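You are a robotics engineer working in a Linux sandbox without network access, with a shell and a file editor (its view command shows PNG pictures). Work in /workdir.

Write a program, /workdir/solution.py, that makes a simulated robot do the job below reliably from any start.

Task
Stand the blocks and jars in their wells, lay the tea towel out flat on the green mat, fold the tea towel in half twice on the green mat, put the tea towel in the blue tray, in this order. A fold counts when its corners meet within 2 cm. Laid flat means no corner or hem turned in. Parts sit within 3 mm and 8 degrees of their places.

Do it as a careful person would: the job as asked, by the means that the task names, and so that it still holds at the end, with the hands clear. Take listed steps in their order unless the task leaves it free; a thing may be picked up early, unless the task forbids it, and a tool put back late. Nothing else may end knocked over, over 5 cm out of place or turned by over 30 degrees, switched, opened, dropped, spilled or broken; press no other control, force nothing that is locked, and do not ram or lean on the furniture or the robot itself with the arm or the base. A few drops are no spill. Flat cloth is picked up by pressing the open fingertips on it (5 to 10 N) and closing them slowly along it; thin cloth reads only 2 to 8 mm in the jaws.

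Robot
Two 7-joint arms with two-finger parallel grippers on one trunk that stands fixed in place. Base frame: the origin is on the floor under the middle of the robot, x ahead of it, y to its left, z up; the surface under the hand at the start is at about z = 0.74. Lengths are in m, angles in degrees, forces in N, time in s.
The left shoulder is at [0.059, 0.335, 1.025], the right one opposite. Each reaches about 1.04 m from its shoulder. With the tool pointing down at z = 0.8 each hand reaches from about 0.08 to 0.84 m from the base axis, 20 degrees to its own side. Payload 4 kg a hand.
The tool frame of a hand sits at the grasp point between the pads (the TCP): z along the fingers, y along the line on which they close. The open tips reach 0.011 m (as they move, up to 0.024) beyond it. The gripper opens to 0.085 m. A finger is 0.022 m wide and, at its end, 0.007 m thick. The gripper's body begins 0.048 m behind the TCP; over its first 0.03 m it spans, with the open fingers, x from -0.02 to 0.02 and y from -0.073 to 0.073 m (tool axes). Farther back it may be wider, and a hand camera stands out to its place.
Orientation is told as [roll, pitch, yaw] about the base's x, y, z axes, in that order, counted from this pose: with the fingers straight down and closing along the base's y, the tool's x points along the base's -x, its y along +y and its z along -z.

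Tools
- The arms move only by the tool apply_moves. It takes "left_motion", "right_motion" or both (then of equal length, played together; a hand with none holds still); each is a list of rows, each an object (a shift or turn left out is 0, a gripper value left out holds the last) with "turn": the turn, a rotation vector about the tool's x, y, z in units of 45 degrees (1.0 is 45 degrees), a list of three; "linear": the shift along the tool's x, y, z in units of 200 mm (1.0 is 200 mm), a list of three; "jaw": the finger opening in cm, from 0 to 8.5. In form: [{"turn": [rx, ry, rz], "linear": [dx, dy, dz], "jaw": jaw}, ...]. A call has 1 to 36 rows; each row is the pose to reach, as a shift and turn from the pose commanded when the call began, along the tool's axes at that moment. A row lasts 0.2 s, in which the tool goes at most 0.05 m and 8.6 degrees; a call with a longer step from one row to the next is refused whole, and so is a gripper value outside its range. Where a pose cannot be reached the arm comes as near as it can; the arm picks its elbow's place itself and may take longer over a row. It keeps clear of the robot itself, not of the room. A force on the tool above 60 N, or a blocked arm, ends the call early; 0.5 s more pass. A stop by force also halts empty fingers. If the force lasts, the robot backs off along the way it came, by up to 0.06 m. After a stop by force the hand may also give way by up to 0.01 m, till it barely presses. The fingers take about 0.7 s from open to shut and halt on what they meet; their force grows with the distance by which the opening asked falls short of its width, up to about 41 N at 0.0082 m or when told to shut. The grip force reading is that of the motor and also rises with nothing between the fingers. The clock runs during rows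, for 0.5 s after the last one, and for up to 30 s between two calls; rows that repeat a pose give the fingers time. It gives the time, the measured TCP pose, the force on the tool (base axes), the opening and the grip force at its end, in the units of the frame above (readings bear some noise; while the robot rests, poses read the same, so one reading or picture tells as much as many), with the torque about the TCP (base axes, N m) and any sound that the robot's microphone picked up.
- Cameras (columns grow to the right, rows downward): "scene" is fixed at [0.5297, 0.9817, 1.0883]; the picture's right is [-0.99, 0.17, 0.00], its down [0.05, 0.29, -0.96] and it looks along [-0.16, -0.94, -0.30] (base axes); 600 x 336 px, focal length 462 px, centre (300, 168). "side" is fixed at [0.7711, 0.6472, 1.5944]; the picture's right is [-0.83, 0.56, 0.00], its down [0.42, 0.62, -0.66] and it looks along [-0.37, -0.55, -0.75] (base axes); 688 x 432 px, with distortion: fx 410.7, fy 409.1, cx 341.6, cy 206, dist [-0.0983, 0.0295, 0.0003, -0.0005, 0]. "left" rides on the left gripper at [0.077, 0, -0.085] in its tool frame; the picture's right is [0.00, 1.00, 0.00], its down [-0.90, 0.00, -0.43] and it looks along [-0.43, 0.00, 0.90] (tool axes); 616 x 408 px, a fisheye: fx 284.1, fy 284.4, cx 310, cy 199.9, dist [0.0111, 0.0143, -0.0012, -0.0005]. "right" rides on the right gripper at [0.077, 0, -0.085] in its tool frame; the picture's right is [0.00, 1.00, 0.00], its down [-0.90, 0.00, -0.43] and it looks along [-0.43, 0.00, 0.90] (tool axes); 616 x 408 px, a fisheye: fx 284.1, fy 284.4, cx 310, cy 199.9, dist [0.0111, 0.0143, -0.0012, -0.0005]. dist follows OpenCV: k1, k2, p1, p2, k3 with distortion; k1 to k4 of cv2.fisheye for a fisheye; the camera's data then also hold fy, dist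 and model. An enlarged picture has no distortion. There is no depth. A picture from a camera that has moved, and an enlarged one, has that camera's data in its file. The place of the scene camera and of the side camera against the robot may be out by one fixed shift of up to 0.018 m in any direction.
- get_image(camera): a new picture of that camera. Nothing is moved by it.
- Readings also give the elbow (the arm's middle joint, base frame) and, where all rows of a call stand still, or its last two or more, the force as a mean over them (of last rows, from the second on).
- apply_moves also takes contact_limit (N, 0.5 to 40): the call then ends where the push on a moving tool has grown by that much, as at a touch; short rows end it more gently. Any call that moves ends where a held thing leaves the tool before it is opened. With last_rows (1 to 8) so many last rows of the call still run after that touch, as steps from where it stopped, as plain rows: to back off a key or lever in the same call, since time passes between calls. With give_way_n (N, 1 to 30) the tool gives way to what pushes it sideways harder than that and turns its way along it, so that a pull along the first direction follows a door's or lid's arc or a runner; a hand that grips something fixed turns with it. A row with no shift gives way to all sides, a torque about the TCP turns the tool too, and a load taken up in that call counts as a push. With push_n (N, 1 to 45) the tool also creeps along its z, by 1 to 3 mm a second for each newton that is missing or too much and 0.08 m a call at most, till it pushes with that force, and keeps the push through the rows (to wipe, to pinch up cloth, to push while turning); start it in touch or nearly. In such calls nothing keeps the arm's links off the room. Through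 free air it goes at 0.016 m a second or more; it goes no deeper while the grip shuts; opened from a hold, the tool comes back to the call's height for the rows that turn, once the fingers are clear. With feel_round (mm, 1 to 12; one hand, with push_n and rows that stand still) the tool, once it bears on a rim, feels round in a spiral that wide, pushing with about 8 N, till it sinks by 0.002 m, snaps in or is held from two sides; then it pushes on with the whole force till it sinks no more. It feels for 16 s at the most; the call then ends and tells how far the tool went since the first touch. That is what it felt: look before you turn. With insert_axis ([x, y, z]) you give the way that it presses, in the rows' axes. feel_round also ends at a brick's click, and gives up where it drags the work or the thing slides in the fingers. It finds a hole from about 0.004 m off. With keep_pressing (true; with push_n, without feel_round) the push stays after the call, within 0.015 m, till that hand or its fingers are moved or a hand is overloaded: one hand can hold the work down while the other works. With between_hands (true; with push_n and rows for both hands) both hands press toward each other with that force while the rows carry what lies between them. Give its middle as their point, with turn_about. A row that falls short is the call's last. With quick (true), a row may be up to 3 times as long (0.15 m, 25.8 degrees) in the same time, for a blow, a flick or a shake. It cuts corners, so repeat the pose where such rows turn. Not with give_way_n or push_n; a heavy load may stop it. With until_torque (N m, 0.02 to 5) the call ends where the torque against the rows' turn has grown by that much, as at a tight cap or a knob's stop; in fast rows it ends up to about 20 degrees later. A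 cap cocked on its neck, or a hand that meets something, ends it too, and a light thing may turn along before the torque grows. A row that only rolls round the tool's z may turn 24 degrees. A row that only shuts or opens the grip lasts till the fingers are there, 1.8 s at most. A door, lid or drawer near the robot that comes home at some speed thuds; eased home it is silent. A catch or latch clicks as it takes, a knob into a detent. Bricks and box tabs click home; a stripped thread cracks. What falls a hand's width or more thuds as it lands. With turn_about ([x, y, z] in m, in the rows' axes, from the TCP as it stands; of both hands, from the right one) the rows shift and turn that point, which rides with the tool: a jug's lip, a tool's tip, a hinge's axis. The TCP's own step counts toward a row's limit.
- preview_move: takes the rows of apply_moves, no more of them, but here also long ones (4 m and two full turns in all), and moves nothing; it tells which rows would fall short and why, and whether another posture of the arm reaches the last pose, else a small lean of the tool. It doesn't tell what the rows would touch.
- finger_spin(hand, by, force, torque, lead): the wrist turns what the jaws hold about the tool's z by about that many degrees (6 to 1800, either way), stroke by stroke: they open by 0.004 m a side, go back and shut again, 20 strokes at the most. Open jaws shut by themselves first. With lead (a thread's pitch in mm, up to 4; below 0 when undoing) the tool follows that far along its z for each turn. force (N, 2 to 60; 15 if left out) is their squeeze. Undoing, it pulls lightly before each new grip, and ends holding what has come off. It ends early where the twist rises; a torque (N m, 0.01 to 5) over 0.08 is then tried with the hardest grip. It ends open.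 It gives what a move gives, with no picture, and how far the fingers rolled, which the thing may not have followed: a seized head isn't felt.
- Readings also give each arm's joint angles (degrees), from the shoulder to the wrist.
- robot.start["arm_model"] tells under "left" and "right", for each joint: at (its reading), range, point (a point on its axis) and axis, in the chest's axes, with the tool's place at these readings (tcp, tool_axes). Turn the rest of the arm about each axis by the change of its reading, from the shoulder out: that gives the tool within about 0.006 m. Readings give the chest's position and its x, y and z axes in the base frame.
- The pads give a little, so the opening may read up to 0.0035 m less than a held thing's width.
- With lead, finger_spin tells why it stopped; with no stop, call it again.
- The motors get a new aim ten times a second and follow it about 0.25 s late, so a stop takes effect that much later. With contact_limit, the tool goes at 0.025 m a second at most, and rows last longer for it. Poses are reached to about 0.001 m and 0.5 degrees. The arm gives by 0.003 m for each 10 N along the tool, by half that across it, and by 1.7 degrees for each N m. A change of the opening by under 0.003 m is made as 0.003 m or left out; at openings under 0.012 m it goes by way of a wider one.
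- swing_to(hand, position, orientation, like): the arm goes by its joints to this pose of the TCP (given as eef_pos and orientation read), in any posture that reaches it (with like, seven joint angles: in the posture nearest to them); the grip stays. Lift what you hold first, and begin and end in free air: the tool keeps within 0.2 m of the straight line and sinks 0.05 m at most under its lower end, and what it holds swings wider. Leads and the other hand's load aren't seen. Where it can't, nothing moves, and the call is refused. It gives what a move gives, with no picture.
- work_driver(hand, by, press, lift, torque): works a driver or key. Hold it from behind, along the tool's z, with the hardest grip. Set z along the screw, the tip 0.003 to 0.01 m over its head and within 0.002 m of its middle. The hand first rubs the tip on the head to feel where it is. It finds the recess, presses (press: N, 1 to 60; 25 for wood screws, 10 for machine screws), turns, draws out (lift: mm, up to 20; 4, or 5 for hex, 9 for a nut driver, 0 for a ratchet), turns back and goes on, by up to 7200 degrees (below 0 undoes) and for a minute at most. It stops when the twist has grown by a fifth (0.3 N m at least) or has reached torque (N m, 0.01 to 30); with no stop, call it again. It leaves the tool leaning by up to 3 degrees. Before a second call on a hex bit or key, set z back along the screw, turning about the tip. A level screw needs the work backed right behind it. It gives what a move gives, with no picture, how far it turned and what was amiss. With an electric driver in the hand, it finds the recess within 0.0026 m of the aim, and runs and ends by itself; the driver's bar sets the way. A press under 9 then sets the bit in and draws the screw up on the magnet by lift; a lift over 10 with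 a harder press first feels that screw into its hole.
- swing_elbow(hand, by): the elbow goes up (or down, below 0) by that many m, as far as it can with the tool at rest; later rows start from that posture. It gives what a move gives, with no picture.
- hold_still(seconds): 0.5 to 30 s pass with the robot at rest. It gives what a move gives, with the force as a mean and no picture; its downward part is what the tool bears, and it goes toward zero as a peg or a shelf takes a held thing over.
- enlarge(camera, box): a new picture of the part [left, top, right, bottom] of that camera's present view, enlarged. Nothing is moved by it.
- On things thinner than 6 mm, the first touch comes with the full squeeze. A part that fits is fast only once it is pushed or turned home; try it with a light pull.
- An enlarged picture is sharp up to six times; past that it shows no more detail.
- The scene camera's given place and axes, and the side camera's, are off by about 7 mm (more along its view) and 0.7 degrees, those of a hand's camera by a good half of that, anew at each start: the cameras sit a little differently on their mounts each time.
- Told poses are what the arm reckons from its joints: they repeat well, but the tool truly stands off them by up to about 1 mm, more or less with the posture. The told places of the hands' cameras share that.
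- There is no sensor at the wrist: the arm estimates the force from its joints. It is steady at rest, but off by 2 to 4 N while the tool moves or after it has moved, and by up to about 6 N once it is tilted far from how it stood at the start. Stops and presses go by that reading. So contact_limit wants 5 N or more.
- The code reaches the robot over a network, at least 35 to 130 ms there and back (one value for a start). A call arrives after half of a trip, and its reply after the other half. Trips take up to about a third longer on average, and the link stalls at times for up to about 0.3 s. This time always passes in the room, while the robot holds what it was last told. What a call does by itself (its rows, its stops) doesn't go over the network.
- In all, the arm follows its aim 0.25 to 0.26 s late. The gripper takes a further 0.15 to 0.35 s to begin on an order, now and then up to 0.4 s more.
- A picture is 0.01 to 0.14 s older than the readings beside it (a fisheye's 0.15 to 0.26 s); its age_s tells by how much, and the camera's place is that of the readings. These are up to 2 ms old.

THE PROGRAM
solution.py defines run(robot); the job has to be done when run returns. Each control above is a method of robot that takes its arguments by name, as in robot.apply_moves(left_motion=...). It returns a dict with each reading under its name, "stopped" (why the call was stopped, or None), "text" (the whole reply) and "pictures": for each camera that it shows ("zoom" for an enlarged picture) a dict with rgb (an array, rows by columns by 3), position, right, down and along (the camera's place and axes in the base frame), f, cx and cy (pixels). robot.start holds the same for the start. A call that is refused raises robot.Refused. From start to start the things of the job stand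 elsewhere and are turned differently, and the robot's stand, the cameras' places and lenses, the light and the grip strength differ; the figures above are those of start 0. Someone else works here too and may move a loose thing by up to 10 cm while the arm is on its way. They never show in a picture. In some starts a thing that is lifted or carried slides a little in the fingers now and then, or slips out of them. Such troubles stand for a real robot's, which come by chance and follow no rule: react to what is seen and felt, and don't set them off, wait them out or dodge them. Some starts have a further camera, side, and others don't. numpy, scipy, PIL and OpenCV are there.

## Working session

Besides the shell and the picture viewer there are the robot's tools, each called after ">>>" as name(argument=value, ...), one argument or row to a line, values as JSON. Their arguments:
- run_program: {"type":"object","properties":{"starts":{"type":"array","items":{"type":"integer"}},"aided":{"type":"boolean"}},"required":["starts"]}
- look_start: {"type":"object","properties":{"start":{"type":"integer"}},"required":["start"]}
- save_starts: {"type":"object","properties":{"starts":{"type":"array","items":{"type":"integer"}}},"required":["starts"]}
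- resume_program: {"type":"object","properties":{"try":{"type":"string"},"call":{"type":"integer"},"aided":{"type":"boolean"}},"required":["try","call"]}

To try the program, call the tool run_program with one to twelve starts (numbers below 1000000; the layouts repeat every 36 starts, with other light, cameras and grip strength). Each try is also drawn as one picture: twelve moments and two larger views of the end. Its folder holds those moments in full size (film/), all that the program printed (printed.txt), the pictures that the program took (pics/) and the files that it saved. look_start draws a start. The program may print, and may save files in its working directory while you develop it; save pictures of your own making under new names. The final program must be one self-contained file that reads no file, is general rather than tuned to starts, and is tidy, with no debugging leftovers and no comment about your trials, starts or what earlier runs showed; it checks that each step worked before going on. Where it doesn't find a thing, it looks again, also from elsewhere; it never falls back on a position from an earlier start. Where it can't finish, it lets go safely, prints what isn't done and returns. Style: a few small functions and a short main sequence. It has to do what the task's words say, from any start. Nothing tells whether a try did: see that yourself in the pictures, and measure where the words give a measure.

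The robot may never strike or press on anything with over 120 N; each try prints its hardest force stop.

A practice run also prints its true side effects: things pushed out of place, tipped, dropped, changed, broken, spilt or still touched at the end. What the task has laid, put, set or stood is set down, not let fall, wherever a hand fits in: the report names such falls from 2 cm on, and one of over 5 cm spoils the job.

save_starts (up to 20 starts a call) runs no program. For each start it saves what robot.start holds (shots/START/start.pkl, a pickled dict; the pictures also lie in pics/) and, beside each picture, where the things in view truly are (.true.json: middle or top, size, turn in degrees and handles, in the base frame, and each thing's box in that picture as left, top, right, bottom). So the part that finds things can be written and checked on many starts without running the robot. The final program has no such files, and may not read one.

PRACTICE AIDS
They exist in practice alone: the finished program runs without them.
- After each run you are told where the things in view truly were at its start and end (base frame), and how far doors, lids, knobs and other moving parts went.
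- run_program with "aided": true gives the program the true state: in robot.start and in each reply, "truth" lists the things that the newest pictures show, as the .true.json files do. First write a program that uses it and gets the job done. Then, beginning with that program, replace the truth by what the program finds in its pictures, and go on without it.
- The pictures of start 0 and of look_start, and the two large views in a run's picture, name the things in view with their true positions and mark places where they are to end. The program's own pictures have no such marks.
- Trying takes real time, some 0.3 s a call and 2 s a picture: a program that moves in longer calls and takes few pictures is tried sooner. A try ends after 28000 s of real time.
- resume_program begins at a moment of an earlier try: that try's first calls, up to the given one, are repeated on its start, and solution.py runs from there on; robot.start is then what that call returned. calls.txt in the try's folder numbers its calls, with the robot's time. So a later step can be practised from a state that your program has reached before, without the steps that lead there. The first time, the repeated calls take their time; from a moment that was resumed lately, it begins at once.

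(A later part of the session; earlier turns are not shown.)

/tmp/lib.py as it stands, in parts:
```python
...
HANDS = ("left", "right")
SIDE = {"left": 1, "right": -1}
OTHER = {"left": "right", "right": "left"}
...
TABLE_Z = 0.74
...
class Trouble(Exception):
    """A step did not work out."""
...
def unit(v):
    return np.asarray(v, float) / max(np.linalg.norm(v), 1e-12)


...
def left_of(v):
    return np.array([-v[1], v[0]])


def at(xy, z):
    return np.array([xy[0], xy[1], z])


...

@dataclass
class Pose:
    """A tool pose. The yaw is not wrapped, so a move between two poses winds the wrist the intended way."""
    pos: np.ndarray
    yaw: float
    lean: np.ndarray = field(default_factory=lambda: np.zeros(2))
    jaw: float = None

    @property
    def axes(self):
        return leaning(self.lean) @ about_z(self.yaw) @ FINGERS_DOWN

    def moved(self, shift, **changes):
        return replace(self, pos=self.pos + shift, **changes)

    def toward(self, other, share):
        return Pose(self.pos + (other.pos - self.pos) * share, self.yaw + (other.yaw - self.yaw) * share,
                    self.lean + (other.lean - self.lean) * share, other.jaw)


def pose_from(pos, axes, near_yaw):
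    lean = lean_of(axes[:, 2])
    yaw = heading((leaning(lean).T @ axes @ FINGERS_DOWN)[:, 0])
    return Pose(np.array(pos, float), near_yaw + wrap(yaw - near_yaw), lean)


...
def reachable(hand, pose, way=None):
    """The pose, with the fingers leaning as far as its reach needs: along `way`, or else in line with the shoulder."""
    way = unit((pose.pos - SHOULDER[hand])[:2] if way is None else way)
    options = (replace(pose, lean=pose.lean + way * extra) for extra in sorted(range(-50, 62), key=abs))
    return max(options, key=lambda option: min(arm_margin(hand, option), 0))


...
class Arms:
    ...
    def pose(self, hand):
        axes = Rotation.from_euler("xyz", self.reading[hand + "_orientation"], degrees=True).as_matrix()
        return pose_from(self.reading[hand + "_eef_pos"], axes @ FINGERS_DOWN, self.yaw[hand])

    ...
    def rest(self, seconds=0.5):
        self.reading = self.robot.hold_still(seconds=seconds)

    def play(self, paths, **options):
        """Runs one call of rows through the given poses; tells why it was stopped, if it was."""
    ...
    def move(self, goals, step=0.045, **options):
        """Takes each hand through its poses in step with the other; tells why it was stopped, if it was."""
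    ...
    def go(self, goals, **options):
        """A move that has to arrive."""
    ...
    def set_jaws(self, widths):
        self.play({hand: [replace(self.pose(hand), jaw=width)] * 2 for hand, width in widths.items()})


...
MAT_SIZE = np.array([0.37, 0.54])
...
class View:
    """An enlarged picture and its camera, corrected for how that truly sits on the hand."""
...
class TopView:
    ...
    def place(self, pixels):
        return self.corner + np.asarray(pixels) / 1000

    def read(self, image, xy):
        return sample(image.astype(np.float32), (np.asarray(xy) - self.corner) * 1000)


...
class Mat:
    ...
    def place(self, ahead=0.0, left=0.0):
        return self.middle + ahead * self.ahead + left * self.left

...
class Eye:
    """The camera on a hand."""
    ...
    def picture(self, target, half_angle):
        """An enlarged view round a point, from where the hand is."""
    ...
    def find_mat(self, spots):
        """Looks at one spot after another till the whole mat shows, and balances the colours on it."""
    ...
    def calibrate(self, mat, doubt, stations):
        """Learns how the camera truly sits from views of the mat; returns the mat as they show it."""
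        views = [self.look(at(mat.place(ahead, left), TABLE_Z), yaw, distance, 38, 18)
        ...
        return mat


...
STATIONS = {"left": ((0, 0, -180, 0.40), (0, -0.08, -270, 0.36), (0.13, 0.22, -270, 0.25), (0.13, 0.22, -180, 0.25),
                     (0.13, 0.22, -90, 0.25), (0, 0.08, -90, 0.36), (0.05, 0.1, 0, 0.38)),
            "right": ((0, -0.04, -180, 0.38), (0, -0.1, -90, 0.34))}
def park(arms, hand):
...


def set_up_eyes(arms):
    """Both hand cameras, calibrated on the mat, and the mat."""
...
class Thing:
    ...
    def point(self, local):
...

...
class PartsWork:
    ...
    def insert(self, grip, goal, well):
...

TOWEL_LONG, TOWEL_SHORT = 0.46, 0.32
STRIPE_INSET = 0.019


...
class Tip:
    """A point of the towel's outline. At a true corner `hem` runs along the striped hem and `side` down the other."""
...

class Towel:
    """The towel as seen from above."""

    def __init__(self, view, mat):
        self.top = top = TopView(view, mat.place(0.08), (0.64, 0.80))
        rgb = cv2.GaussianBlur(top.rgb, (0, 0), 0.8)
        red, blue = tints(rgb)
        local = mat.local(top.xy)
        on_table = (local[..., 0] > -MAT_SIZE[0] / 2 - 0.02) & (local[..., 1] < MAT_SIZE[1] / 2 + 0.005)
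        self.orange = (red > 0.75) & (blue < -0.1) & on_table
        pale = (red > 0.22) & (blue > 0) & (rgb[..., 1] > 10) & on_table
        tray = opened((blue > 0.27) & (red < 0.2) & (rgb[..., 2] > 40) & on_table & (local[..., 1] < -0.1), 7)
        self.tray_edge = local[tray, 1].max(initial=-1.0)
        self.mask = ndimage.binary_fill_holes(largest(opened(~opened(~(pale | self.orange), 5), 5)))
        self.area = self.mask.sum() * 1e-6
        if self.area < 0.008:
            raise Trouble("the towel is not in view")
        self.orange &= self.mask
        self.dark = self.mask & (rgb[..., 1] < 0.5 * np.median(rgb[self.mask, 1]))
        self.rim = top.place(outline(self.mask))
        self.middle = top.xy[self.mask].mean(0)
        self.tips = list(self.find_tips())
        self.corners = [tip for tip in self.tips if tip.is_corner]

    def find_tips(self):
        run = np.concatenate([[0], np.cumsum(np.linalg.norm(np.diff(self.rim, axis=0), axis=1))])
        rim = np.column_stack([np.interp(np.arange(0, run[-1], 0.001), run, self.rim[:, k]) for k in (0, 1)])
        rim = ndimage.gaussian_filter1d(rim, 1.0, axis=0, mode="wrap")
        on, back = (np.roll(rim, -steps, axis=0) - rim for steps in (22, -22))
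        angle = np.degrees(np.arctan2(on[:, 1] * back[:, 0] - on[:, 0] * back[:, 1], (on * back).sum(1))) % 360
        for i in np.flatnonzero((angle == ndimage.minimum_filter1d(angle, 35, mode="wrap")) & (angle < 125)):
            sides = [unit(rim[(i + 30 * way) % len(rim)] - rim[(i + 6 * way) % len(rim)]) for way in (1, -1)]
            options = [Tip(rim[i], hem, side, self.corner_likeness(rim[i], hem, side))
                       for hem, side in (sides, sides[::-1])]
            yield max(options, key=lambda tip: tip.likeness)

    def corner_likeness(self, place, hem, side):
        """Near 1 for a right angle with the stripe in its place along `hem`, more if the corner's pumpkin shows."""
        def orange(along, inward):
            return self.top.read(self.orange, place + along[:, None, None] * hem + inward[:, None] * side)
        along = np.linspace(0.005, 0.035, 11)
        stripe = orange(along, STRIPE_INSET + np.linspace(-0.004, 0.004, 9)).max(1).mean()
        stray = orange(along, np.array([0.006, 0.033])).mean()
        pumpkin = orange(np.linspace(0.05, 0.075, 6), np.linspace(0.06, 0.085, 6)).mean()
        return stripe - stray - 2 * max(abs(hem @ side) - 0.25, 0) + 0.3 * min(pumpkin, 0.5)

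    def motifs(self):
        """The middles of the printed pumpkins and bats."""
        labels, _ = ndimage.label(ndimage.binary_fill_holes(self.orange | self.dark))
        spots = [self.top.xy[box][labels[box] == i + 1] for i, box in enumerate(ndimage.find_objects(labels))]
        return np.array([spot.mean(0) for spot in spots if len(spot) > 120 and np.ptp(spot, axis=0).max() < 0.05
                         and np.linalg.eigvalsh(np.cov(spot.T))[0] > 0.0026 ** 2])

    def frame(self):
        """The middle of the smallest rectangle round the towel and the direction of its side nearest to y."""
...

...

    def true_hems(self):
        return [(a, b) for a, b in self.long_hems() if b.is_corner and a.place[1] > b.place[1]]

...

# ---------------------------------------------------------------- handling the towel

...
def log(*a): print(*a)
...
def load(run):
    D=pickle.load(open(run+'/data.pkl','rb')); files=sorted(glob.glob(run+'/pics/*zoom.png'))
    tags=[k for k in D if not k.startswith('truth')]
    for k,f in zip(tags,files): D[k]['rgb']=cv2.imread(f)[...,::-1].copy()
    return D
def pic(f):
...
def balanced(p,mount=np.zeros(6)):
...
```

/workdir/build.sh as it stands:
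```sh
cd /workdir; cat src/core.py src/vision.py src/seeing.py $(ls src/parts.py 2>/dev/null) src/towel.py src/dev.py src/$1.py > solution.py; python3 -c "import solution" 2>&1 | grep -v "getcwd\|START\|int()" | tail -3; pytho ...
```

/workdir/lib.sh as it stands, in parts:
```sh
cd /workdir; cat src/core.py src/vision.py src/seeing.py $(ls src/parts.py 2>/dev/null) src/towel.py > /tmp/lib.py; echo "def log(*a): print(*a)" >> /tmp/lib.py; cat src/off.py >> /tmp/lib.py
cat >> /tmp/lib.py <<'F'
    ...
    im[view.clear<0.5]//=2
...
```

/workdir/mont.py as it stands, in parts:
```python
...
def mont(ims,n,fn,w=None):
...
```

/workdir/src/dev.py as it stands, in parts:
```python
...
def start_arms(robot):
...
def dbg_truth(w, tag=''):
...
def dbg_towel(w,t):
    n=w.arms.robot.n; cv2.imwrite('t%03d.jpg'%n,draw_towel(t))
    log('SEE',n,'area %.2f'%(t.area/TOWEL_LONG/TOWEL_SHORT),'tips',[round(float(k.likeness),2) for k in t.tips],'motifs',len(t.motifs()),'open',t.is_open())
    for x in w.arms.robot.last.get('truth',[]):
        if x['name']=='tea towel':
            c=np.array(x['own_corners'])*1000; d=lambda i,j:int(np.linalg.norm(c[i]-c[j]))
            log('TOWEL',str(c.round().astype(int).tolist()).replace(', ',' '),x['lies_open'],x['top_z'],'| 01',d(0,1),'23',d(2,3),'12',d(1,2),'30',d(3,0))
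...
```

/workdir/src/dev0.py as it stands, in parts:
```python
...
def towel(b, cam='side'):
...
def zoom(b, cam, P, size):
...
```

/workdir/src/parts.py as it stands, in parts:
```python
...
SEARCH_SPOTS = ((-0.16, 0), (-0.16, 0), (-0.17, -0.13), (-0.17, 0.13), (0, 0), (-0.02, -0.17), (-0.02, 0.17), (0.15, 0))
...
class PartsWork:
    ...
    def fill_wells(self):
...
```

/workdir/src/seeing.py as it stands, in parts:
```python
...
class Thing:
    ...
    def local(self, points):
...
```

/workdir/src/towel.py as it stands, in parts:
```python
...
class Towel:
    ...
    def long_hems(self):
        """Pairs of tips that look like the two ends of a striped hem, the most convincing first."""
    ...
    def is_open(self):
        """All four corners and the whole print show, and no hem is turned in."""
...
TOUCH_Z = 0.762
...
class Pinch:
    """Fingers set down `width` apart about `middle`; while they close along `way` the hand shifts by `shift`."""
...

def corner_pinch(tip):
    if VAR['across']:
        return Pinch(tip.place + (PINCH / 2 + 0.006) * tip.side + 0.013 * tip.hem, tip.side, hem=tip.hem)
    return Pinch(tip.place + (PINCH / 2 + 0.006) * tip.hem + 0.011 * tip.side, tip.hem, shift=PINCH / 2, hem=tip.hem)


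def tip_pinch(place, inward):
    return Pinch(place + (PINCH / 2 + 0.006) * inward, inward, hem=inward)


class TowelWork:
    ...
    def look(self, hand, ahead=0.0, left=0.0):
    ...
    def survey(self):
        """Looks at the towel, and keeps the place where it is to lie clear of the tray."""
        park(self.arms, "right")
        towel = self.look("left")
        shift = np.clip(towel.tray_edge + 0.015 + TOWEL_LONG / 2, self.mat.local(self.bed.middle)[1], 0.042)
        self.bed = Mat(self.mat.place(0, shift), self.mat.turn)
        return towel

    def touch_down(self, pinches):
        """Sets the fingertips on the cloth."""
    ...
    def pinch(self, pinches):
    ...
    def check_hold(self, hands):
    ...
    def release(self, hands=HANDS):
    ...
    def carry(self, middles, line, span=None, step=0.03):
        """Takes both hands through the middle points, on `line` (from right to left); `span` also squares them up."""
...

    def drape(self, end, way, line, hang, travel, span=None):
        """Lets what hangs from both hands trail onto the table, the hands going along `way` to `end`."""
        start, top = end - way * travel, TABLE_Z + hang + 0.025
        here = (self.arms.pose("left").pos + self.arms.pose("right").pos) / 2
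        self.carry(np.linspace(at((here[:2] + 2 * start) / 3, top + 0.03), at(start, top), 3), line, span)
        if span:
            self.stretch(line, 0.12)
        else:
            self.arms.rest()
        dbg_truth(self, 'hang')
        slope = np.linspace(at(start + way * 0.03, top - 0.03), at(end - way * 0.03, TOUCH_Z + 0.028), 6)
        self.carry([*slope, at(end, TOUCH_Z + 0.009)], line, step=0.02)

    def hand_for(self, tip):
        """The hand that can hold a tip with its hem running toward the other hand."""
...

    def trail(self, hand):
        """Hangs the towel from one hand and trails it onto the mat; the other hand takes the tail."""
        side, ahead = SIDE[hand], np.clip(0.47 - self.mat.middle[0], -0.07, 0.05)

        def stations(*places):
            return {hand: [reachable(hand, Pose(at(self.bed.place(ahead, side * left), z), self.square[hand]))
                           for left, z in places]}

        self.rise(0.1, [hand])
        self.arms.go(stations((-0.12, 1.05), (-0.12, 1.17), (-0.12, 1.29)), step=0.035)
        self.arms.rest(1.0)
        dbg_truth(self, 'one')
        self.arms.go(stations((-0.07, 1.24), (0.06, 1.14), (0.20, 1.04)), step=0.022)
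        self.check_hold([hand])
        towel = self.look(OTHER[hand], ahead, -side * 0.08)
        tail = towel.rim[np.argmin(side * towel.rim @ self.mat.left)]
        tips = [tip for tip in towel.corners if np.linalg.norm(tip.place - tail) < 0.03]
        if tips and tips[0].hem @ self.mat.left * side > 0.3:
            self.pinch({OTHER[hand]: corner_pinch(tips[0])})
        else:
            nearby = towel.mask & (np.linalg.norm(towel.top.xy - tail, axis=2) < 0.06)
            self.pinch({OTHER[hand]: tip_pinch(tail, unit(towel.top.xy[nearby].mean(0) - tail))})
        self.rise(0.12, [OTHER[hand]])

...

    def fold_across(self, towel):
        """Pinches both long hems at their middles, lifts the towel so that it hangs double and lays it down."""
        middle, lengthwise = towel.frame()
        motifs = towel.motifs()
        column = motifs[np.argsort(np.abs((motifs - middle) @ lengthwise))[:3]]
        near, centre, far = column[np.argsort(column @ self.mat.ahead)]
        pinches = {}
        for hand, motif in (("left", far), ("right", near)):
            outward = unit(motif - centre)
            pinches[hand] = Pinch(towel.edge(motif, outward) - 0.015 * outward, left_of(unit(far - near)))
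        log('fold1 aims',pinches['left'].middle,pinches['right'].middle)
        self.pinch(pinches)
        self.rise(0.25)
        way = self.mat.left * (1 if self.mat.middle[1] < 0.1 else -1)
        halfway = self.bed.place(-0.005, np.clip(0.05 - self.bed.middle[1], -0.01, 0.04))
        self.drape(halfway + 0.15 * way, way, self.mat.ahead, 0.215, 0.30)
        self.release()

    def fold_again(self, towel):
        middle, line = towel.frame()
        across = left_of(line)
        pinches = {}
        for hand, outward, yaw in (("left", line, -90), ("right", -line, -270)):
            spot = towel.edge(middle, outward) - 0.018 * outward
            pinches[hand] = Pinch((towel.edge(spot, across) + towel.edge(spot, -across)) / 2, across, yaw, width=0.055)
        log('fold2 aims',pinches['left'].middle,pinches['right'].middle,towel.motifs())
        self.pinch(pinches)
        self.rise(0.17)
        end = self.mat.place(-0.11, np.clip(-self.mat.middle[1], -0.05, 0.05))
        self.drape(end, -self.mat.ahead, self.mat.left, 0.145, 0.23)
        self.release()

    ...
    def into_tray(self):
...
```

View /workdir/v/m.png

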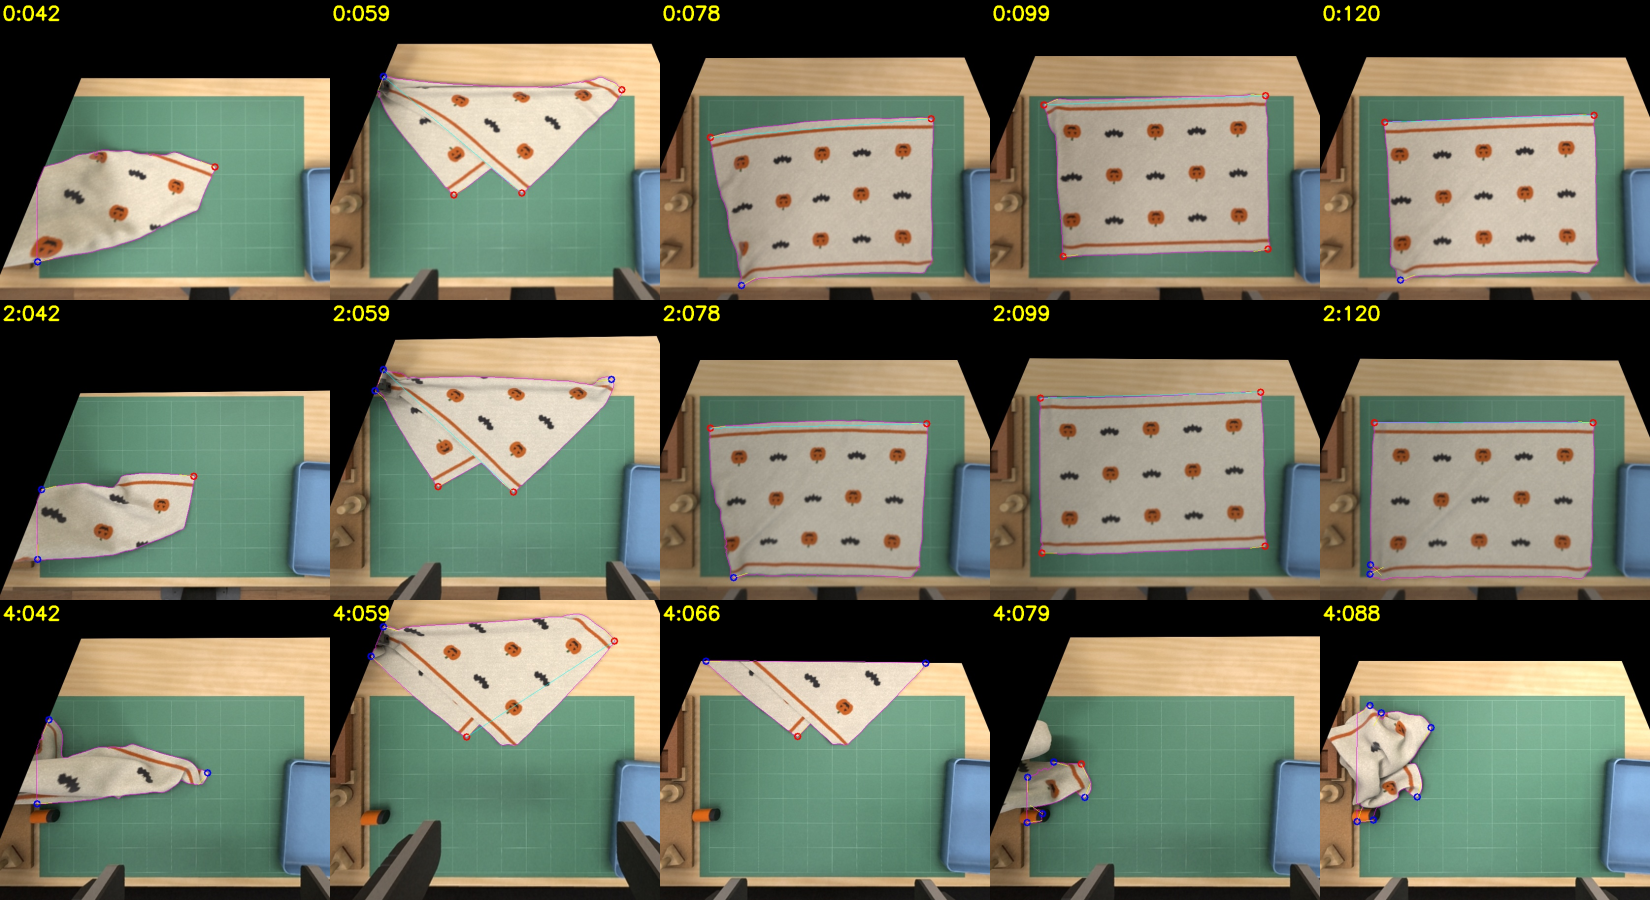

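```bash
cd /workdir; for s in 0 2 22; do echo "- $s"; grep "^TOWEL \[" runs/019_start$s/log.txt | tail -3; done; python3 - <<'F'
import cv2,numpy as np,glob
from mont import mont
ims=[]
for s,k in ((0,-2),(0,-1),(2,-1),(22,-3),(22,-2),(22,-1)):
    f=sorted(glob.glob(f'runs/019_start{s}/t*.jpg'))[k]; ims.append(cv2.imread(f)[120:,:])
mont(ims,3,'v/m.png')
F
```

```text
- 0
TOWEL [[689 -143 741] [671 309 741] [370 236 741] [377 -147 741]] 0.93 0.765 | 01 452 23 383 12 309 30 312
TOWEL [[648 -138 741] [636 254 741] [337 229 741] [348 -129 741]] 0.92 0.761 | 01 392 23 358 12 300 30 300
TOWEL [[680 -141 741] [682 238 750] [383 251 741] [372 -134 741]] 0.91 0.76 | 01 379 23 385 12 299 30 308
- 2
TOWEL [[745 -182 741] [733 268 742] [422 261 748] [432 -190 741]] 0.99 0.75 | 01 450 23 451 12 311 30 313
TOWEL [[682 -187 741] [684 260 742] [370 267 742] [385 -165 741]] 0.96 0.752 | 01 447 23 432 12 314 30 297
TOWEL [[739 -182 741] [734 272 742] [420 267 743] [426 -186 741]] 1.0 0.75 | 01 454 23 453 12 314 30 313
- 22
TOWEL [[407 -207 747] [427 242 741] [736 181 755] [401 -46 754]] 0.65 0.768 | 01 449 23 404 12 315 30 161
TOWEL [[414 -190 741] [443 218 741] [743 224 748] [707 -221 741]] 0.95 0.763 | 01 409 23 446 12 300 30 294
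TOWEL [[477 -214 741] [471 231 741] [782 235 741] [773 -203 741]] 1.0 0.751 | 01 445 23 438 12 311 30 296
```

View /workdir/v/m.png

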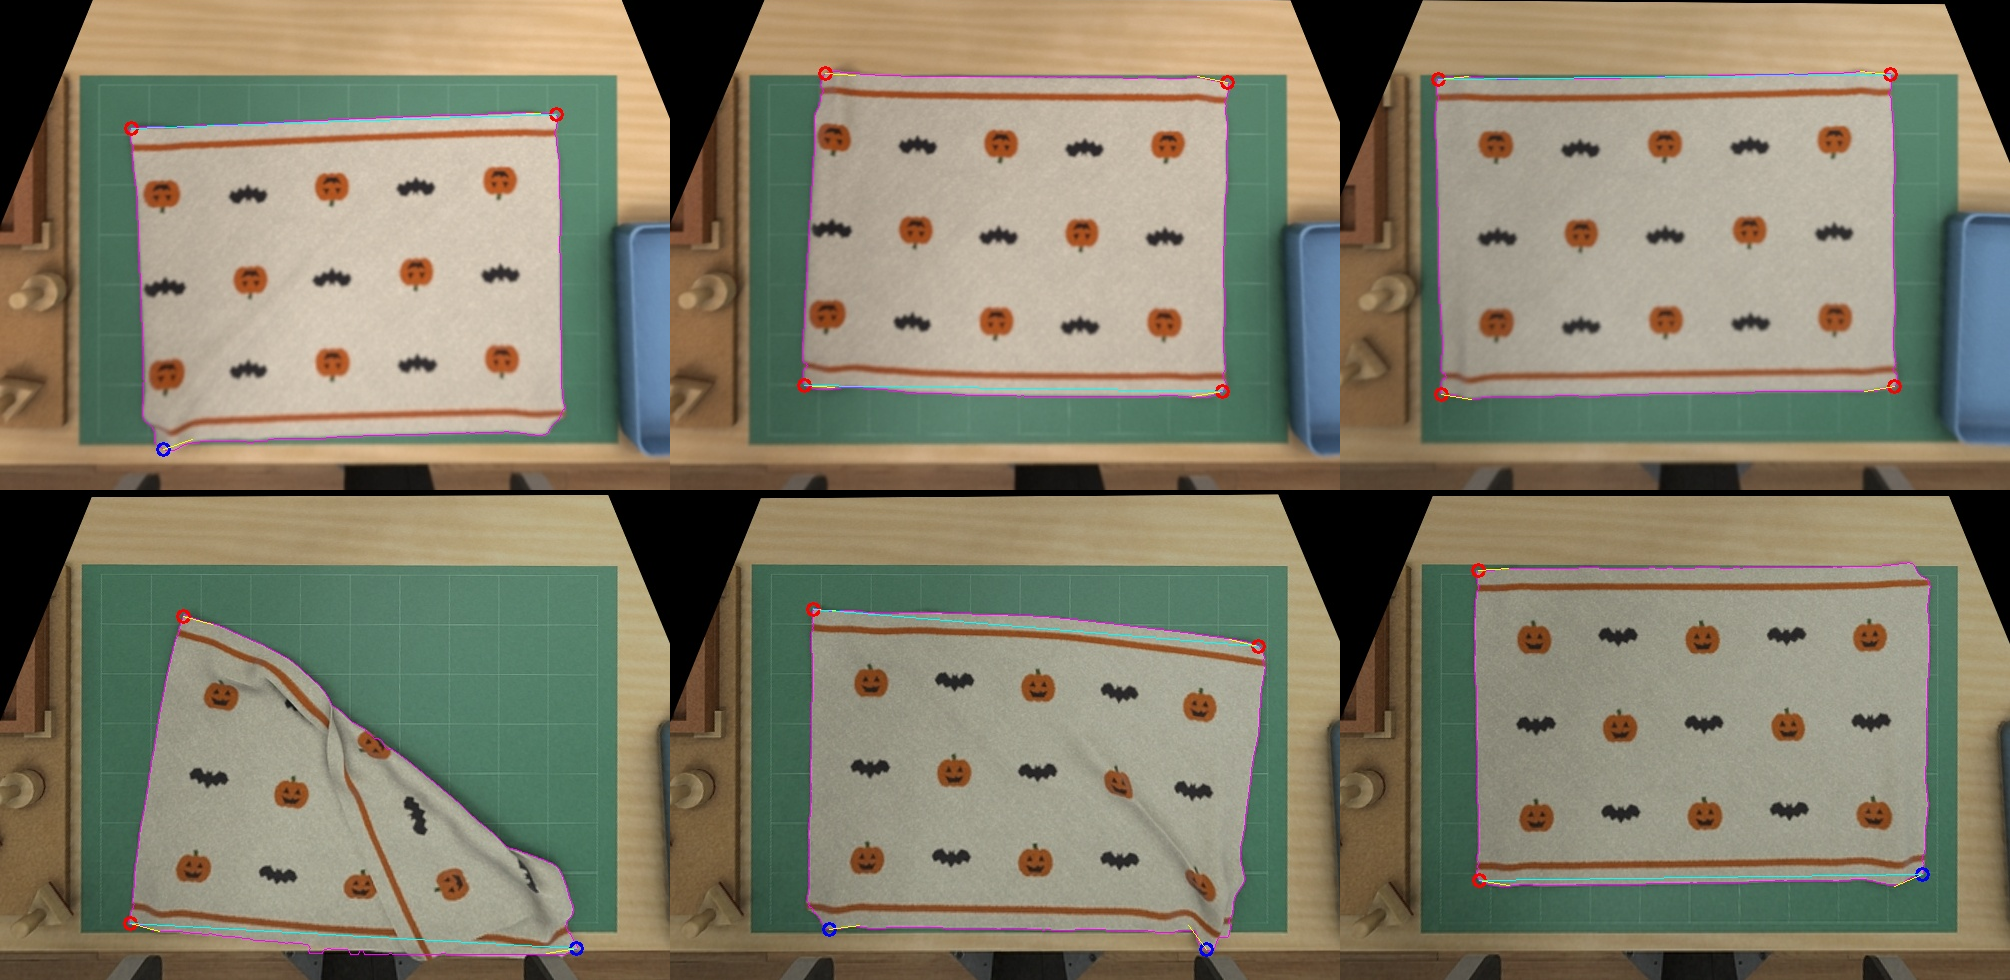

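```bash
cd /workdir; python3 - <<'F'
s=open('src/towel.py').read()
s=s.replace('''TOWEL_LONG, TOWEL_SHORT = 0.46, 0.32
STRIPE_INSET = 0.019
''','''TOWEL_LONG, TOWEL_SHORT = 0.456, 0.316
STRIPE_INSET = 0.019
PRINT_PITCH, PRINT_MARGIN = np.array([0.0845, 0.088]), np.array([0.059, 0.07])
''')
s=s.replace('''class Towel:
''','''@dataclass
class Hem:
    """A long hem of the spread towel: its left and right ends, and by how much cloth is missing at its worst spot."""
    ends: tuple
    fault: float

    @property
    def middle(self):
        return (self.ends[0].place + self.ends[1].place) / 2

    @property
    def length(self):
        return np.linalg.norm(self.ends[0].place - self.ends[1].place)

    @property
    def outward(self):
        return -unit(self.ends[0].side + self.ends[1].side)


def bilinear(points):
    return np.concatenate([points, points.prod(-1, keepdims=True), np.ones_like(points[..., :1])], -1)


class Towel:
''',1)
s=s.replace('''        self.tips = list(self.find_tips())
        self.corners = [tip for tip in self.tips if tip.is_corner]

    def find_tips(self):
''','''        self.is_cut_off = ndimage.binary_dilation(self.mask, iterations=6)[top.rgb.sum(2) == 0].any()
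        self.motifs = self.find_motifs()
        self.tips = list(self.find_tips(22, 125))
        self.tips += [tip for tip in self.find_tips(50, 120)
                      if all(np.linalg.norm(tip.place - other.place) > 0.035 for other in self.tips)]
        self.corners = [tip for tip in self.tips if tip.is_corner]

    def find_tips(self, arm, widest):
        """The points at which the outline, taken `arm` millimetres to either side, makes an angle under `widest`."""
''')
s=s.replace("for steps in (22, -22))","for steps in (arm, -arm))").replace("(angle < 125)","(angle < widest)")
s=s.replace('''            sides = [unit(rim[(i + 30 * way) % len(rim)] - rim[(i + 6 * way) % len(rim)]) for way in (1, -1)]''',
'''            sides = [unit(rim[(i + (arm + 8) * way) % len(rim)] - rim[(i + (arm - 16) * way) % len(rim)]) for way in (1, -1)]''')
s=s.replace('''        """Near 1 for a right angle with the stripe in its place along `hem`, more if the corner's pumpkin shows."""''',
'''        """Near 1 for a right angle with the stripe along `hem`; more if the print is in its place, less if too near."""''')
s=s.replace('''        return stripe - stray - 2 * max(abs(hem @ side) - 0.25, 0) + 0.3 * min(pumpkin, 0.5)

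    def motifs(self):
''','''        too_near = orange(np.linspace(0.004, 0.026, 6), np.linspace(0.055, 0.085, 6)).mean()
        return stripe - stray - 2 * max(abs(hem @ side) - 0.25, 0) + 0.3 * min(pumpkin, 0.5) - min(3 * too_near, 0.5)

    def find_motifs(self):
''')
s=s.replace('''                         and np.linalg.eigvalsh(np.cov(spot.T))[0] > 0.0026 ** 2])''','''                         and np.linalg.eigvalsh(np.cov(spot.T))[0] > 0.0026 ** 2]).reshape(-1, 2)''')
a=s.index("    def true_hems"); b=s.index("# ---------------------------------------------------------------- handling the towel")
s=s[:a]+'''    def spread_hems(self):
        """The near and the far hem, judged by where the print says they should be; none unless all the print shows."""
        if len(self.motifs) != 15:
            return []
        lengthwise = self.frame()[1]
        columns = self.motifs[np.argsort(self.motifs @ lengthwise)].reshape(5, 3, 2)
        seen = np.concatenate([column[np.argsort(-column @ left_of(lengthwise))] for column in columns])
        own = np.array(list(product(range(-2, 3), range(-1, 2)))) * PRINT_PITCH
        return [self.hem_by_print(own, seen, row) for row in (-1, 1)] if np.abs(
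            bilinear(own) @ np.linalg.lstsq(bilinear(own), seen)[0] - seen).max() < 0.012 else []

    def hem_by_print(self, own, seen, row):
        def edge_point(spot):
            """Where a spot of the towel's edge should lie, going by the motifs near it, and the towel's axes there."""
            weights = np.exp(-np.linalg.norm(own - spot, axis=1, keepdims=True) / 0.06)
            fit = np.linalg.lstsq(weights * np.insert(own - spot, 2, 1, axis=1), weights * seen)[0]
            nearest = np.argmin(np.linalg.norm(own - spot, axis=1))
            axes = np.array([unit(fit[0]), unit(fit[1])])
            return seen[nearest] + (spot - own[nearest]) @ axes, axes

        def missing(point):
            return np.linalg.norm(self.rim - point, axis=1).min() * (self.top.read(self.mask, point[None])[0] < 0.5)

        half = np.array([TOWEL_LONG, row * TOWEL_SHORT]) / 2
        spots = [half * (share, 1) for share in np.linspace(-1, 1, 11)] + [half * (end, share) for end in (1, -1) for share in (0, 0.5)]
        ends = []
        for end in (1, -1):
            corner, axes = edge_point(half * (end, 1))
            inward = -end * axes[0], -row * axes[1]
            ends.append(Tip(self.rim[np.argmin(np.linalg.norm(self.rim - corner + 0.02 * sum(inward), axis=1))], *inward, 1.0))
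        return Hem(tuple(ends), max(missing(edge_point(spot)[0]) for spot in spots))


'''+s[b:]
s=s.replace("def bilinear(points):\n    return np.concatenate([points, points.prod(-1, keepdims=True), np.ones_like(points[..., :1])], -1)\n\n\n","")
s=s.replace('''        return [self.hem_by_print(own, seen, row) for row in (-1, 1)] if np.abs(
            bilinear(own) @ np.linalg.lstsq(bilinear(own), seen)[0] - seen).max() < 0.012 else []
''','''        steps = [np.linalg.norm(np.diff(seen.reshape(5, 3, 2), axis=k), axis=2) - PRINT_PITCH[k] for k in (0, 1)]
        in_order = max(np.abs(step).max() for step in steps) < 0.02
        return [self.hem_by_print(own, seen, row) for row in (-1, 1)] if in_order else []
''')
open('src/towel.py','w').write(s)
F
bash lib.sh; cat > /tmp/b.py <<'F'
import sys,re; sys.path[:0]=['/workdir','/tmp']
from lib import *
for r in sorted(glob.glob('runs/019_*')):
    L=open(r+'/log.txt').read(); cal=re.search(r'CAL (\[.*?\]) (\[.*?\])',L); a,b=eval(cal[1]),eval(cal[2]); mount=np.r_[np.radians(a),b[:3]]; mat=Mat(np.array(b[3:5]),b[5])
    Z=sorted(glob.glob(r+'/pics/*zoom.png')); gain=balanced(pic(Z[0])); gain=(gain.rgb.mean((0,1))/gain.picture['rgb'].mean((0,1)))
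    ns=[int(x) for x in re.findall(r'^# (\d+) enlarge',L,re.M)]
    for m in re.finditer(r'SEE (\d+) area (\S+).*\nTOWEL (\[\[.*?\]\]) (\S+) .*\| (.*)',L):
        if float(m[2])<0.75: continue
        t=Towel(View(pic(Z[ns.index(int(m[1]))]),mount,gain),mat); H=t.spread_hems()
        c=np.array(eval(m[3].replace(' ',',')))[:,:2]/1000
        print(r[9:],m[1],m[4],m[5],'|',len(t.motifs),[round(k.likeness,2).item() for k in t.tips],[(round(h.fault*1000),round(h.length*1000),[round(np.linalg.norm(c-e.place,axis=1).min()*1000) for e in h.ends]) for h in H])
F
python3 /tmp/b.py
```

```text
start0 78 0.9 01 449 23 345 12 299 30 293 | 15 [-0.06, 1.1200000047683716, 1.149999976158142, 0.8700000047683716] [(48, 379, [34, 17]), (26, 449, [1, 2])]
start0 99 0.93 01 452 23 383 12 309 30 312 | 15 [1.149999976158142, 0.49000000953674316, 0.6000000238418579, 1.149999976158142] [(39, 420, [38, 0]), (30, 449, [1, 4])]
start0 120 0.92 01 392 23 358 12 300 30 300 | 15 [-0.009999999776482582, 0.5, 1.149999976158142, 0.9100000262260437] [(45, 405, [40, 12]), (35, 426, [37, 2])]
start0 141 0.91 01 379 23 385 12 299 30 308 | 15 [1.149999976158142, 0.5, 0.3400000035762787, 1.149999976158142] [(38, 419, [36, 2]), (47, 404, [28, 3])]
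start1 88 0.88 01 453 23 451 12 255 30 255 | 15 [0.0, 0.0, 1.149999976158142, 1.149999976158142] [(45, 450, [30, 33]), (7, 448, [6, 3])]
start1 110 0.92 01 458 23 426 12 311 30 272 | 15 [1.149999976158142, 1.149999976158142, 0.4699999988079071, 0.029999999329447746] [(5, 455, [2, 2]), (37, 441, [2, 22])]
start1 132 0.89 01 449 23 447 12 253 30 250 | 15 [0.0, 0.0, 1.149999976158142, 0.3799999952316284] [(42, 452, [31, 32]), (5, 448, [6, 7])]
start2 78 0.89 01 441 23 340 12 290 30 295 | 14 [-0.05000000074505806, 1.149999976158142, 1.149999976158142, 0.8999999761581421] []
start2 99 0.99 01 450 23 451 12 311 30 313 | 15 [1.149999976158142, 1.149999976158142, 1.059999942779541, 1.149999976158142] [(1, 454, [5, 1]), (8, 447, [0, 3])]
start2 120 0.96 01 447 23 432 12 314 30 297 | 15 [-0.23, 1.1299999952316284, 1.149999976158142, 0.8700000047683716] [(10, 443, [1, 11]), (7, 445, [1, 3])]
start2 141 1.0 01 454 23 453 12 314 30 313 | 15 [1.149999976158142, 0.8600000143051147, 1.149999976158142, 1.149999976158142] [(3, 454, [2, 1]), (8, 453, [1, 2])]
start21 79 0.88 01 449 23 356 12 269 30 310 | 15 [-0.05000000074505806, 1.149999976158142, 1.100000023841858, -0.38] [(51, 400, [52, 7]), (8, 449, [1, 2])]
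start21 101 0.9 01 441 23 455 12 256 30 284 | 15 [1.149999976158142, 1.149999976158142, 0.0, -0.16] [(3, 455, [1, 2]), (41, 441, [29, 9])]
start21 123 0.85 01 454 23 444 12 259 30 222 | 15 [0.03999999910593033, 0.07999999821186066, 0.0, 0.009999999776482582] [(34, 464, [18, 36]), (30, 459, [13, 13])]
start22 108 0.95 01 409 23 446 12 300 30 294 | 15 [0.4099999964237213, 0.58, 1.149999976158142, 1.0] [(48, 406, [16, 3]), (3, 449, [3, 2])]
start22 129 1.0 01 445 23 438 12 311 30 296 | 15 [0.4, 1.149999976158142, 1.149999976158142, 0.800000011920929] [(19, 442, [1, 3]), (10, 449, [2, 13])]
start3 141 0.88 01 448 23 447 12 251 30 249 | 15 [0.0, 1.149999976158142, 1.149999976158142, 0.0] [(45, 436, [33, 24]), (3, 451, [1, 5])]
start3 163 0.87 01 456 23 429 12 269 30 267 | 15 [1.059999942779541, 1.149999976158142, -0.34, 0.0] [(9, 456, [2, 1]), (46, 448, [19, 21])]
start4 170 0.97 01 446 23 446 12 306 30 302 | 16 [0.9300000071525574, 0.9700000286102295, 0.1, 0.06, 1.149999976158142, 1.149999976158142] []
start5 88 0.88 01 451 23 452 12 252 30 248 | 15 [0.0, 0.0, 1.149999976158142, 1.149999976158142] [(40, 450, [32, 31]), (3, 451, [2, 1])]
start5 110 0.89 01 458 23 439 12 258 30 301 | 15 [1.149999976158142, 1.149999976158142, 0.0, -0.37, -0.37] [(7, 454, [4, 2]), (44, 439, [31, 2])]
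start5 132 0.83 01 454 23 455 12 219 30 219 | 15 [0.0, 0.0, 0.03999999910593033, 0.05000000074505806] [(39, 454, [32, 31]), (26, 461, [14, 14])]
```

```bash
cd /workdir; python3 - <<'F'
s=open('src/towel.py').read()
a=s.index("def corner_pinch"); b=s.index("def tip_pinch")
s=s[:a]+'''def corner_pinch(tip):
    width = VAR['width']
    return Pinch(tip.place + (width / 2 + 0.006) * tip.hem + 0.011 * tip.side, tip.hem, shift=width / 2, width=width, hem=tip.hem)


'''+s[b:]
s=s.replace('''        towel = self.look("left")
        shift''','''        towel = self.look("left")
        if towel.is_cut_off:
            towel = self.look("left", *np.clip(self.mat.local(towel.middle), -0.15, 0.2))
        shift''')
a=s.index("    def trail"); b=s.index("    def fold_across")
s=s[:a]+'''    def trail(self, hand, hang):
        """Hangs the towel from one hand, at most `hang` long, and trails it onto the mat toward that hand's side."""
        ahead = np.clip(0.47 - self.mat.middle[0], -0.07, 0.05)

        def stations(*places):
            return {hand: [reachable(hand, Pose(at(self.bed.place(ahead, SIDE[hand] * left), TABLE_Z + hang + rise), self.square[hand]))
                           for left, rise in places]}

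        self.rise(0.1, [hand])
        self.arms.go(stations((-0.12, -0.2), (-0.12, -0.08), (-0.12, 0.04)), step=0.035)
        self.arms.rest(1.0)
        self.arms.go(stations((-0.07, -0.01), (0.06, -0.11), (0.20, -0.21)), step=0.022)
        self.check_hold([hand])

    def take_tail(self, hand):
        """Takes the end of the towel that trails from the other hand."""
        towel = self.look(hand, self.mat.local(self.arms.pose(OTHER[hand]).pos[:2])[0], SIDE[hand] * 0.08)
        tail = towel.rim[np.argmax(SIDE[hand] * towel.rim @ self.mat.left)]
        if SIDE[hand] * self.bed.local(tail)[1] < -0.08:
            raise Trouble("the towel does not hang out")
        tips = [tip for tip in towel.corners if np.linalg.norm(tip.place - tail) < 0.03]
        if tips and -SIDE[hand] * tips[0].hem @ self.mat.left > 0.3:
            self.pinch({hand: corner_pinch(tips[0])})
        else:
            nearby = towel.mask & (np.linalg.norm(towel.top.xy - tail, axis=2) < 0.06)
            self.pinch({hand: tip_pinch(tail, unit(towel.top.xy[nearby].mean(0) - tail))})
        self.rise(0.12, [hand])

    def stir(self, towel):
        """Lifts a heap that shows no corner by an outlying point and lets it trail down again."""
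        tip = max(towel.tips, key=lambda tip: np.linalg.norm(tip.place - towel.middle) + 0.05 * tip.likeness)
        hand = "left" if self.bed.local(tip.place)[1] > 0 else "right"
        park(self.arms, OTHER[hand])
        self.pinch({hand: tip_pinch(tip.place, unit(tip.hem + tip.side))})
        self.trail(hand, 0.46)
        end = self.arms.pose(hand).pos[:2] - SIDE[hand] * 0.04 * self.mat.left + 0.1 * self.mat.ahead
        self.arms.go({hand: reachable(hand, Pose(at(end, TOUCH_Z + 0.012), self.square[hand]))}, step=0.02)
        self.release([hand])

    def pull_out(self, towel):
        """Gets from a corner to the spread towel: by way of the diagonal to a long hem, and by that onto the mat."""
        def body_side(tip):
            return np.sign(left_of(tip.hem) @ tip.side) * SIDE[self.hand_for(tip)]

        tip = max(towel.corners, key=lambda tip: tip.likeness + 0.1 * body_side(tip))
        hand, way = self.hand_for(tip), self.mat.ahead * body_side(tip)
        park(self.arms, OTHER[hand])
        self.pinch({hand: corner_pinch(tip)})
        self.trail(hand, 0.51)
        self.take_tail(OTHER[hand])
        near_end = max(-0.16, 0.34 - self.mat.middle[0])
        end = self.bed.place(near_end + 0.36 if body_side(tip) > 0 else -0.14)
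        self.drape(end, way, self.mat.left, 0.25, 0.36, 0.36)
        self.release([OTHER[hand]])
        held = self.arms.pose(hand).pos[:2]
        ear = self.look(OTHER[hand], self.mat.local(end - 0.16 * way)[0], -SIDE[hand] * 0.05).ear(held, -way)
        self.pinch({OTHER[hand]: corner_pinch(ear)})
        self.lay_out(-way)

    def lay_out(self, way):
        """Lays the towel on the mat by the long hem that the hands hold, that hem leading along `way`."""
        self.rise(0.08)
        away = way @ self.mat.ahead > 0
        end = self.bed.middle + way * (TOWEL_SHORT / 2 + (0.02 if away else -0.008))
        room = self.mat.local(end)[0] + 0.2 if away else 0.86 - end[0]
        if room < 0.37:
            end, room = end + way * (0.37 - room), 0.37
        self.drape(end, way, self.mat.left, 0.285, min(room, 0.44), 0.29, VAR['land'])
        here = {hand: replace(self.arms.pose(hand), jaw=None) for hand in HANDS}
        outward = {hand: at(SIDE[hand] * self.mat.left, 0) for hand in HANDS}
        self.arms.play({hand: [here[hand]] * 2 + [replace(here[hand], jaw=VAR['width'] * share) for share in (0.5, 1, 1)]
                        + [here[hand].moved(outward[hand] * shift) for shift in np.arange(0.006, 0.034 + VAR['land'], 0.006)]
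                        for hand in HANDS}, push_n=4)
        self.rise(0.06)

    def lay_by_hem(self, ends):
        ends = dict(zip(HANDS, sorted(ends, key=lambda tip: -tip.place @ self.mat.left)))
        between = ends["left"].place - ends["right"].place
        self.pinch({hand: corner_pinch(tip) for hand, tip in ends.items()})
        self.lay_out(self.mat.ahead * np.sign(left_of(between) @ (ends["left"].side + ends["right"].side)))

    def slide(self, hem, least):
        """Presses on both ends of a hem and draws it taut and outward, to its place on the mat or else by `least`.

        What is tucked under at the towel's other end rolls out as it follows."""
        way = self.mat.ahead * np.sign(hem.outward @ self.mat.ahead)
        goal = self.bed.middle + way * max(TOWEL_SHORT / 2, (hem.middle - self.bed.middle) @ way + least)
        self.touch_down({hand: Pinch(tip.place + 0.034 * tip.hem + 0.014 * tip.side, tip.hem, width=0.04)
                         for hand, tip in zip(HANDS, hem.ends)})
        shifts = {hand: goal + SIDE[hand] * self.mat.left * (TOWEL_LONG / 2 + 0.004) - tip.place for hand, tip in zip(HANDS, hem.ends)}
        rows = min(2 + int(max(map(np.linalg.norm, shifts.values())) / 0.006), 30)
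        self.arms.play({hand: [self.arms.pose(hand).moved(at(shift * share, 0)) for share in (0, 0, *np.linspace(0, 1, rows))]
                        for hand, shift in shifts.items()}, push_n=5)
        self.rise(0.06)

    def is_on_bed(self, hem):
        return hem.length > TOWEL_LONG - 0.009 and all(
            (np.abs(self.mat.local(tip.place)) < MAT_SIZE / 2 - 0.003).all() and abs(self.bed.local(tip.place)[1]) < TOWEL_LONG / 2 + 0.012
            for tip in hem.ends)

    def flatten_step(self, towel, history):
        """Does what the towel needs next to lie flat on the mat, and names that; None if it lies so."""
        hems = sorted(towel.spread_hems(), key=lambda hem: hem.fault)
        if hems and hems[1].fault < 0.007:
            if all(map(self.is_on_bed, hems)):
                return None
            if history[-4:] != ["slide"] * 4:
                self.slide(min(hems, key=lambda hem: (hem.middle - self.bed.middle) @ hem.outward + hem.length), 0.0)
                return "slide"
        elif hems and hems[0].fault < 0.013 and hems[1].fault < 0.03 and history[-2:] != ["slide"] * 2:
            room = 0.2 - (hems[0].middle - self.mat.middle) @ hems[0].outward
            self.slide(hems[0], min(0.02 + 2 * hems[1].fault, room + 0.04 * (hems[0].outward[0] > 0)))
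            return "slide"
        ends = [hem.ends for hem in hems if hem.fault < 0.02] or [pair for pair in towel.long_hems() if pair[1].is_corner]
        if ends and towel.area > 0.06 and history[-6:].count("lay") < 3:
            self.lay_by_hem(ends[0])
            return "lay"
        self.pull_out(towel) if towel.corners else self.stir(towel)
        return "pull"

    def flatten(self):
        history = []
        while len(history) < VAR['steps']:
            towel = self.survey()
            try:
                history.append(self.flatten_step(towel, history))
            except Trouble as trouble:
                print(f"Trying again: {trouble}.")
                log('TROUBLE', trouble)
                history.append("mishap")
                self.put_down()
            log('==', history[-1])
            if history[-1] is None:
                return towel
        raise Trouble("the towel does not lie flat")

    def put_down(self):
        """After a mishap, lowers onto the mat whatever cloth the hands still hold, and lets go."""
        holding = [hand for hand in HANDS if 0.0009 < self.arms.width(hand) < 0.015]
        high = [hand for hand in holding if self.arms.pose(hand).pos[2] > TOUCH_Z + 0.03]
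        for hand in HANDS:
            if hand not in holding:
                self.arms.set_jaws({hand: 0.035})
                park(self.arms, hand)
        if high:
            over = {hand: reachable(hand, Pose(at(self.bed.place(-0.03, SIDE[hand] * 0.14), self.arms.pose(hand).pos[2]), self.arms.yaw[hand])) for hand in high}
            down = {hand: reachable(hand, Pose(at(self.bed.place(0.08, SIDE[hand] * 0.14), TOUCH_Z + 0.015), self.arms.yaw[hand])) for hand in high}
            self.arms.move({hand: [over[hand], down[hand]] for hand in high}, step=0.025)
        if holding:
            self.release(holding)

'''+s[b:]
s=s.replace("def drape(self, end, way, line, hang, travel, span=None):","def drape(self, end, way, line, hang, travel, span=None, land=0.0):")
s=s.replace('''        self.carry([*slope, at(end, TOUCH_Z + 0.009)], line, step=0.02)
''','''        if land:
            self.carry([*slope, at(end + way * 0.012, TOUCH_Z + 0.028)], line, step=0.02)
            self.arms.go({hand: self.arms.pose(hand).moved(at(-0.012 * way - SIDE[hand] * land * line, -0.021)) for hand in HANDS}, step=0.008)
        else:
            self.carry([*slope, at(end, TOUCH_Z + 0.009)], line, step=0.02)
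''').replace("        dbg_truth(self, 'hang')\n","")
s=s.replace("motifs = towel.motifs()","motifs = towel.motifs").replace("towel.motifs())","towel.motifs)")
open('src/towel.py','w').write(s)
s=open('src/dev.py').read()
s=s.replace("'motifs',len(t.motifs()),'open',t.is_open())","'motifs',len(t.motifs),'hems',[(round(h.fault*1000),round(h.length*1000)) for h in t.spread_hems()],'cut' if t.is_cut_off else '')")
open('src/dev.py','w').write(s)
F
cat > src/e7.py <<'F'
START=int(os.getcwd().split('start')[-1]); K=START//36
VAR={'inset':0.029 if START%2 else 0.017, 'width':0.04 if K==2 else 0.05, 'land':0.012 if START%2 else 0.0, 'steps':7}
def run(robot):
    arms=start_arms(robot)
    try:
        if K==0:
            eye=Eye(arms,'left'); park(arms,'right')
            mat=eye.calibrate(eye.find_mat([(0.5, 0.1), (0.45, 0.4), (0.45, -0.15)]), 0.02, STATIONS["left"])
            global SEARCH_SPOTS; SEARCH_SPOTS=SEARCH_SPOTS[:3]
            return PartsWork(arms,eye,mat).fill_wells()
        eyes,mat=set_up_eyes(arms); w=TowelWork(arms,eyes,mat); log(VAR)
        t=w.flatten(); log('== FLAT'); w.fold_across(t); t=w.survey(); log('== FOLD1'); w.fold_again(t); w.survey(); log('== FOLD2'); w.into_tray()
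    except Exception as e:
        import traceback; log(traceback.format_exc()[-500:])
F
./build.sh e7
```

```text
  File "<string>", line 1, in <module>
    import solution
  File "/workdir/solution.py", line 1681, in <module>
```

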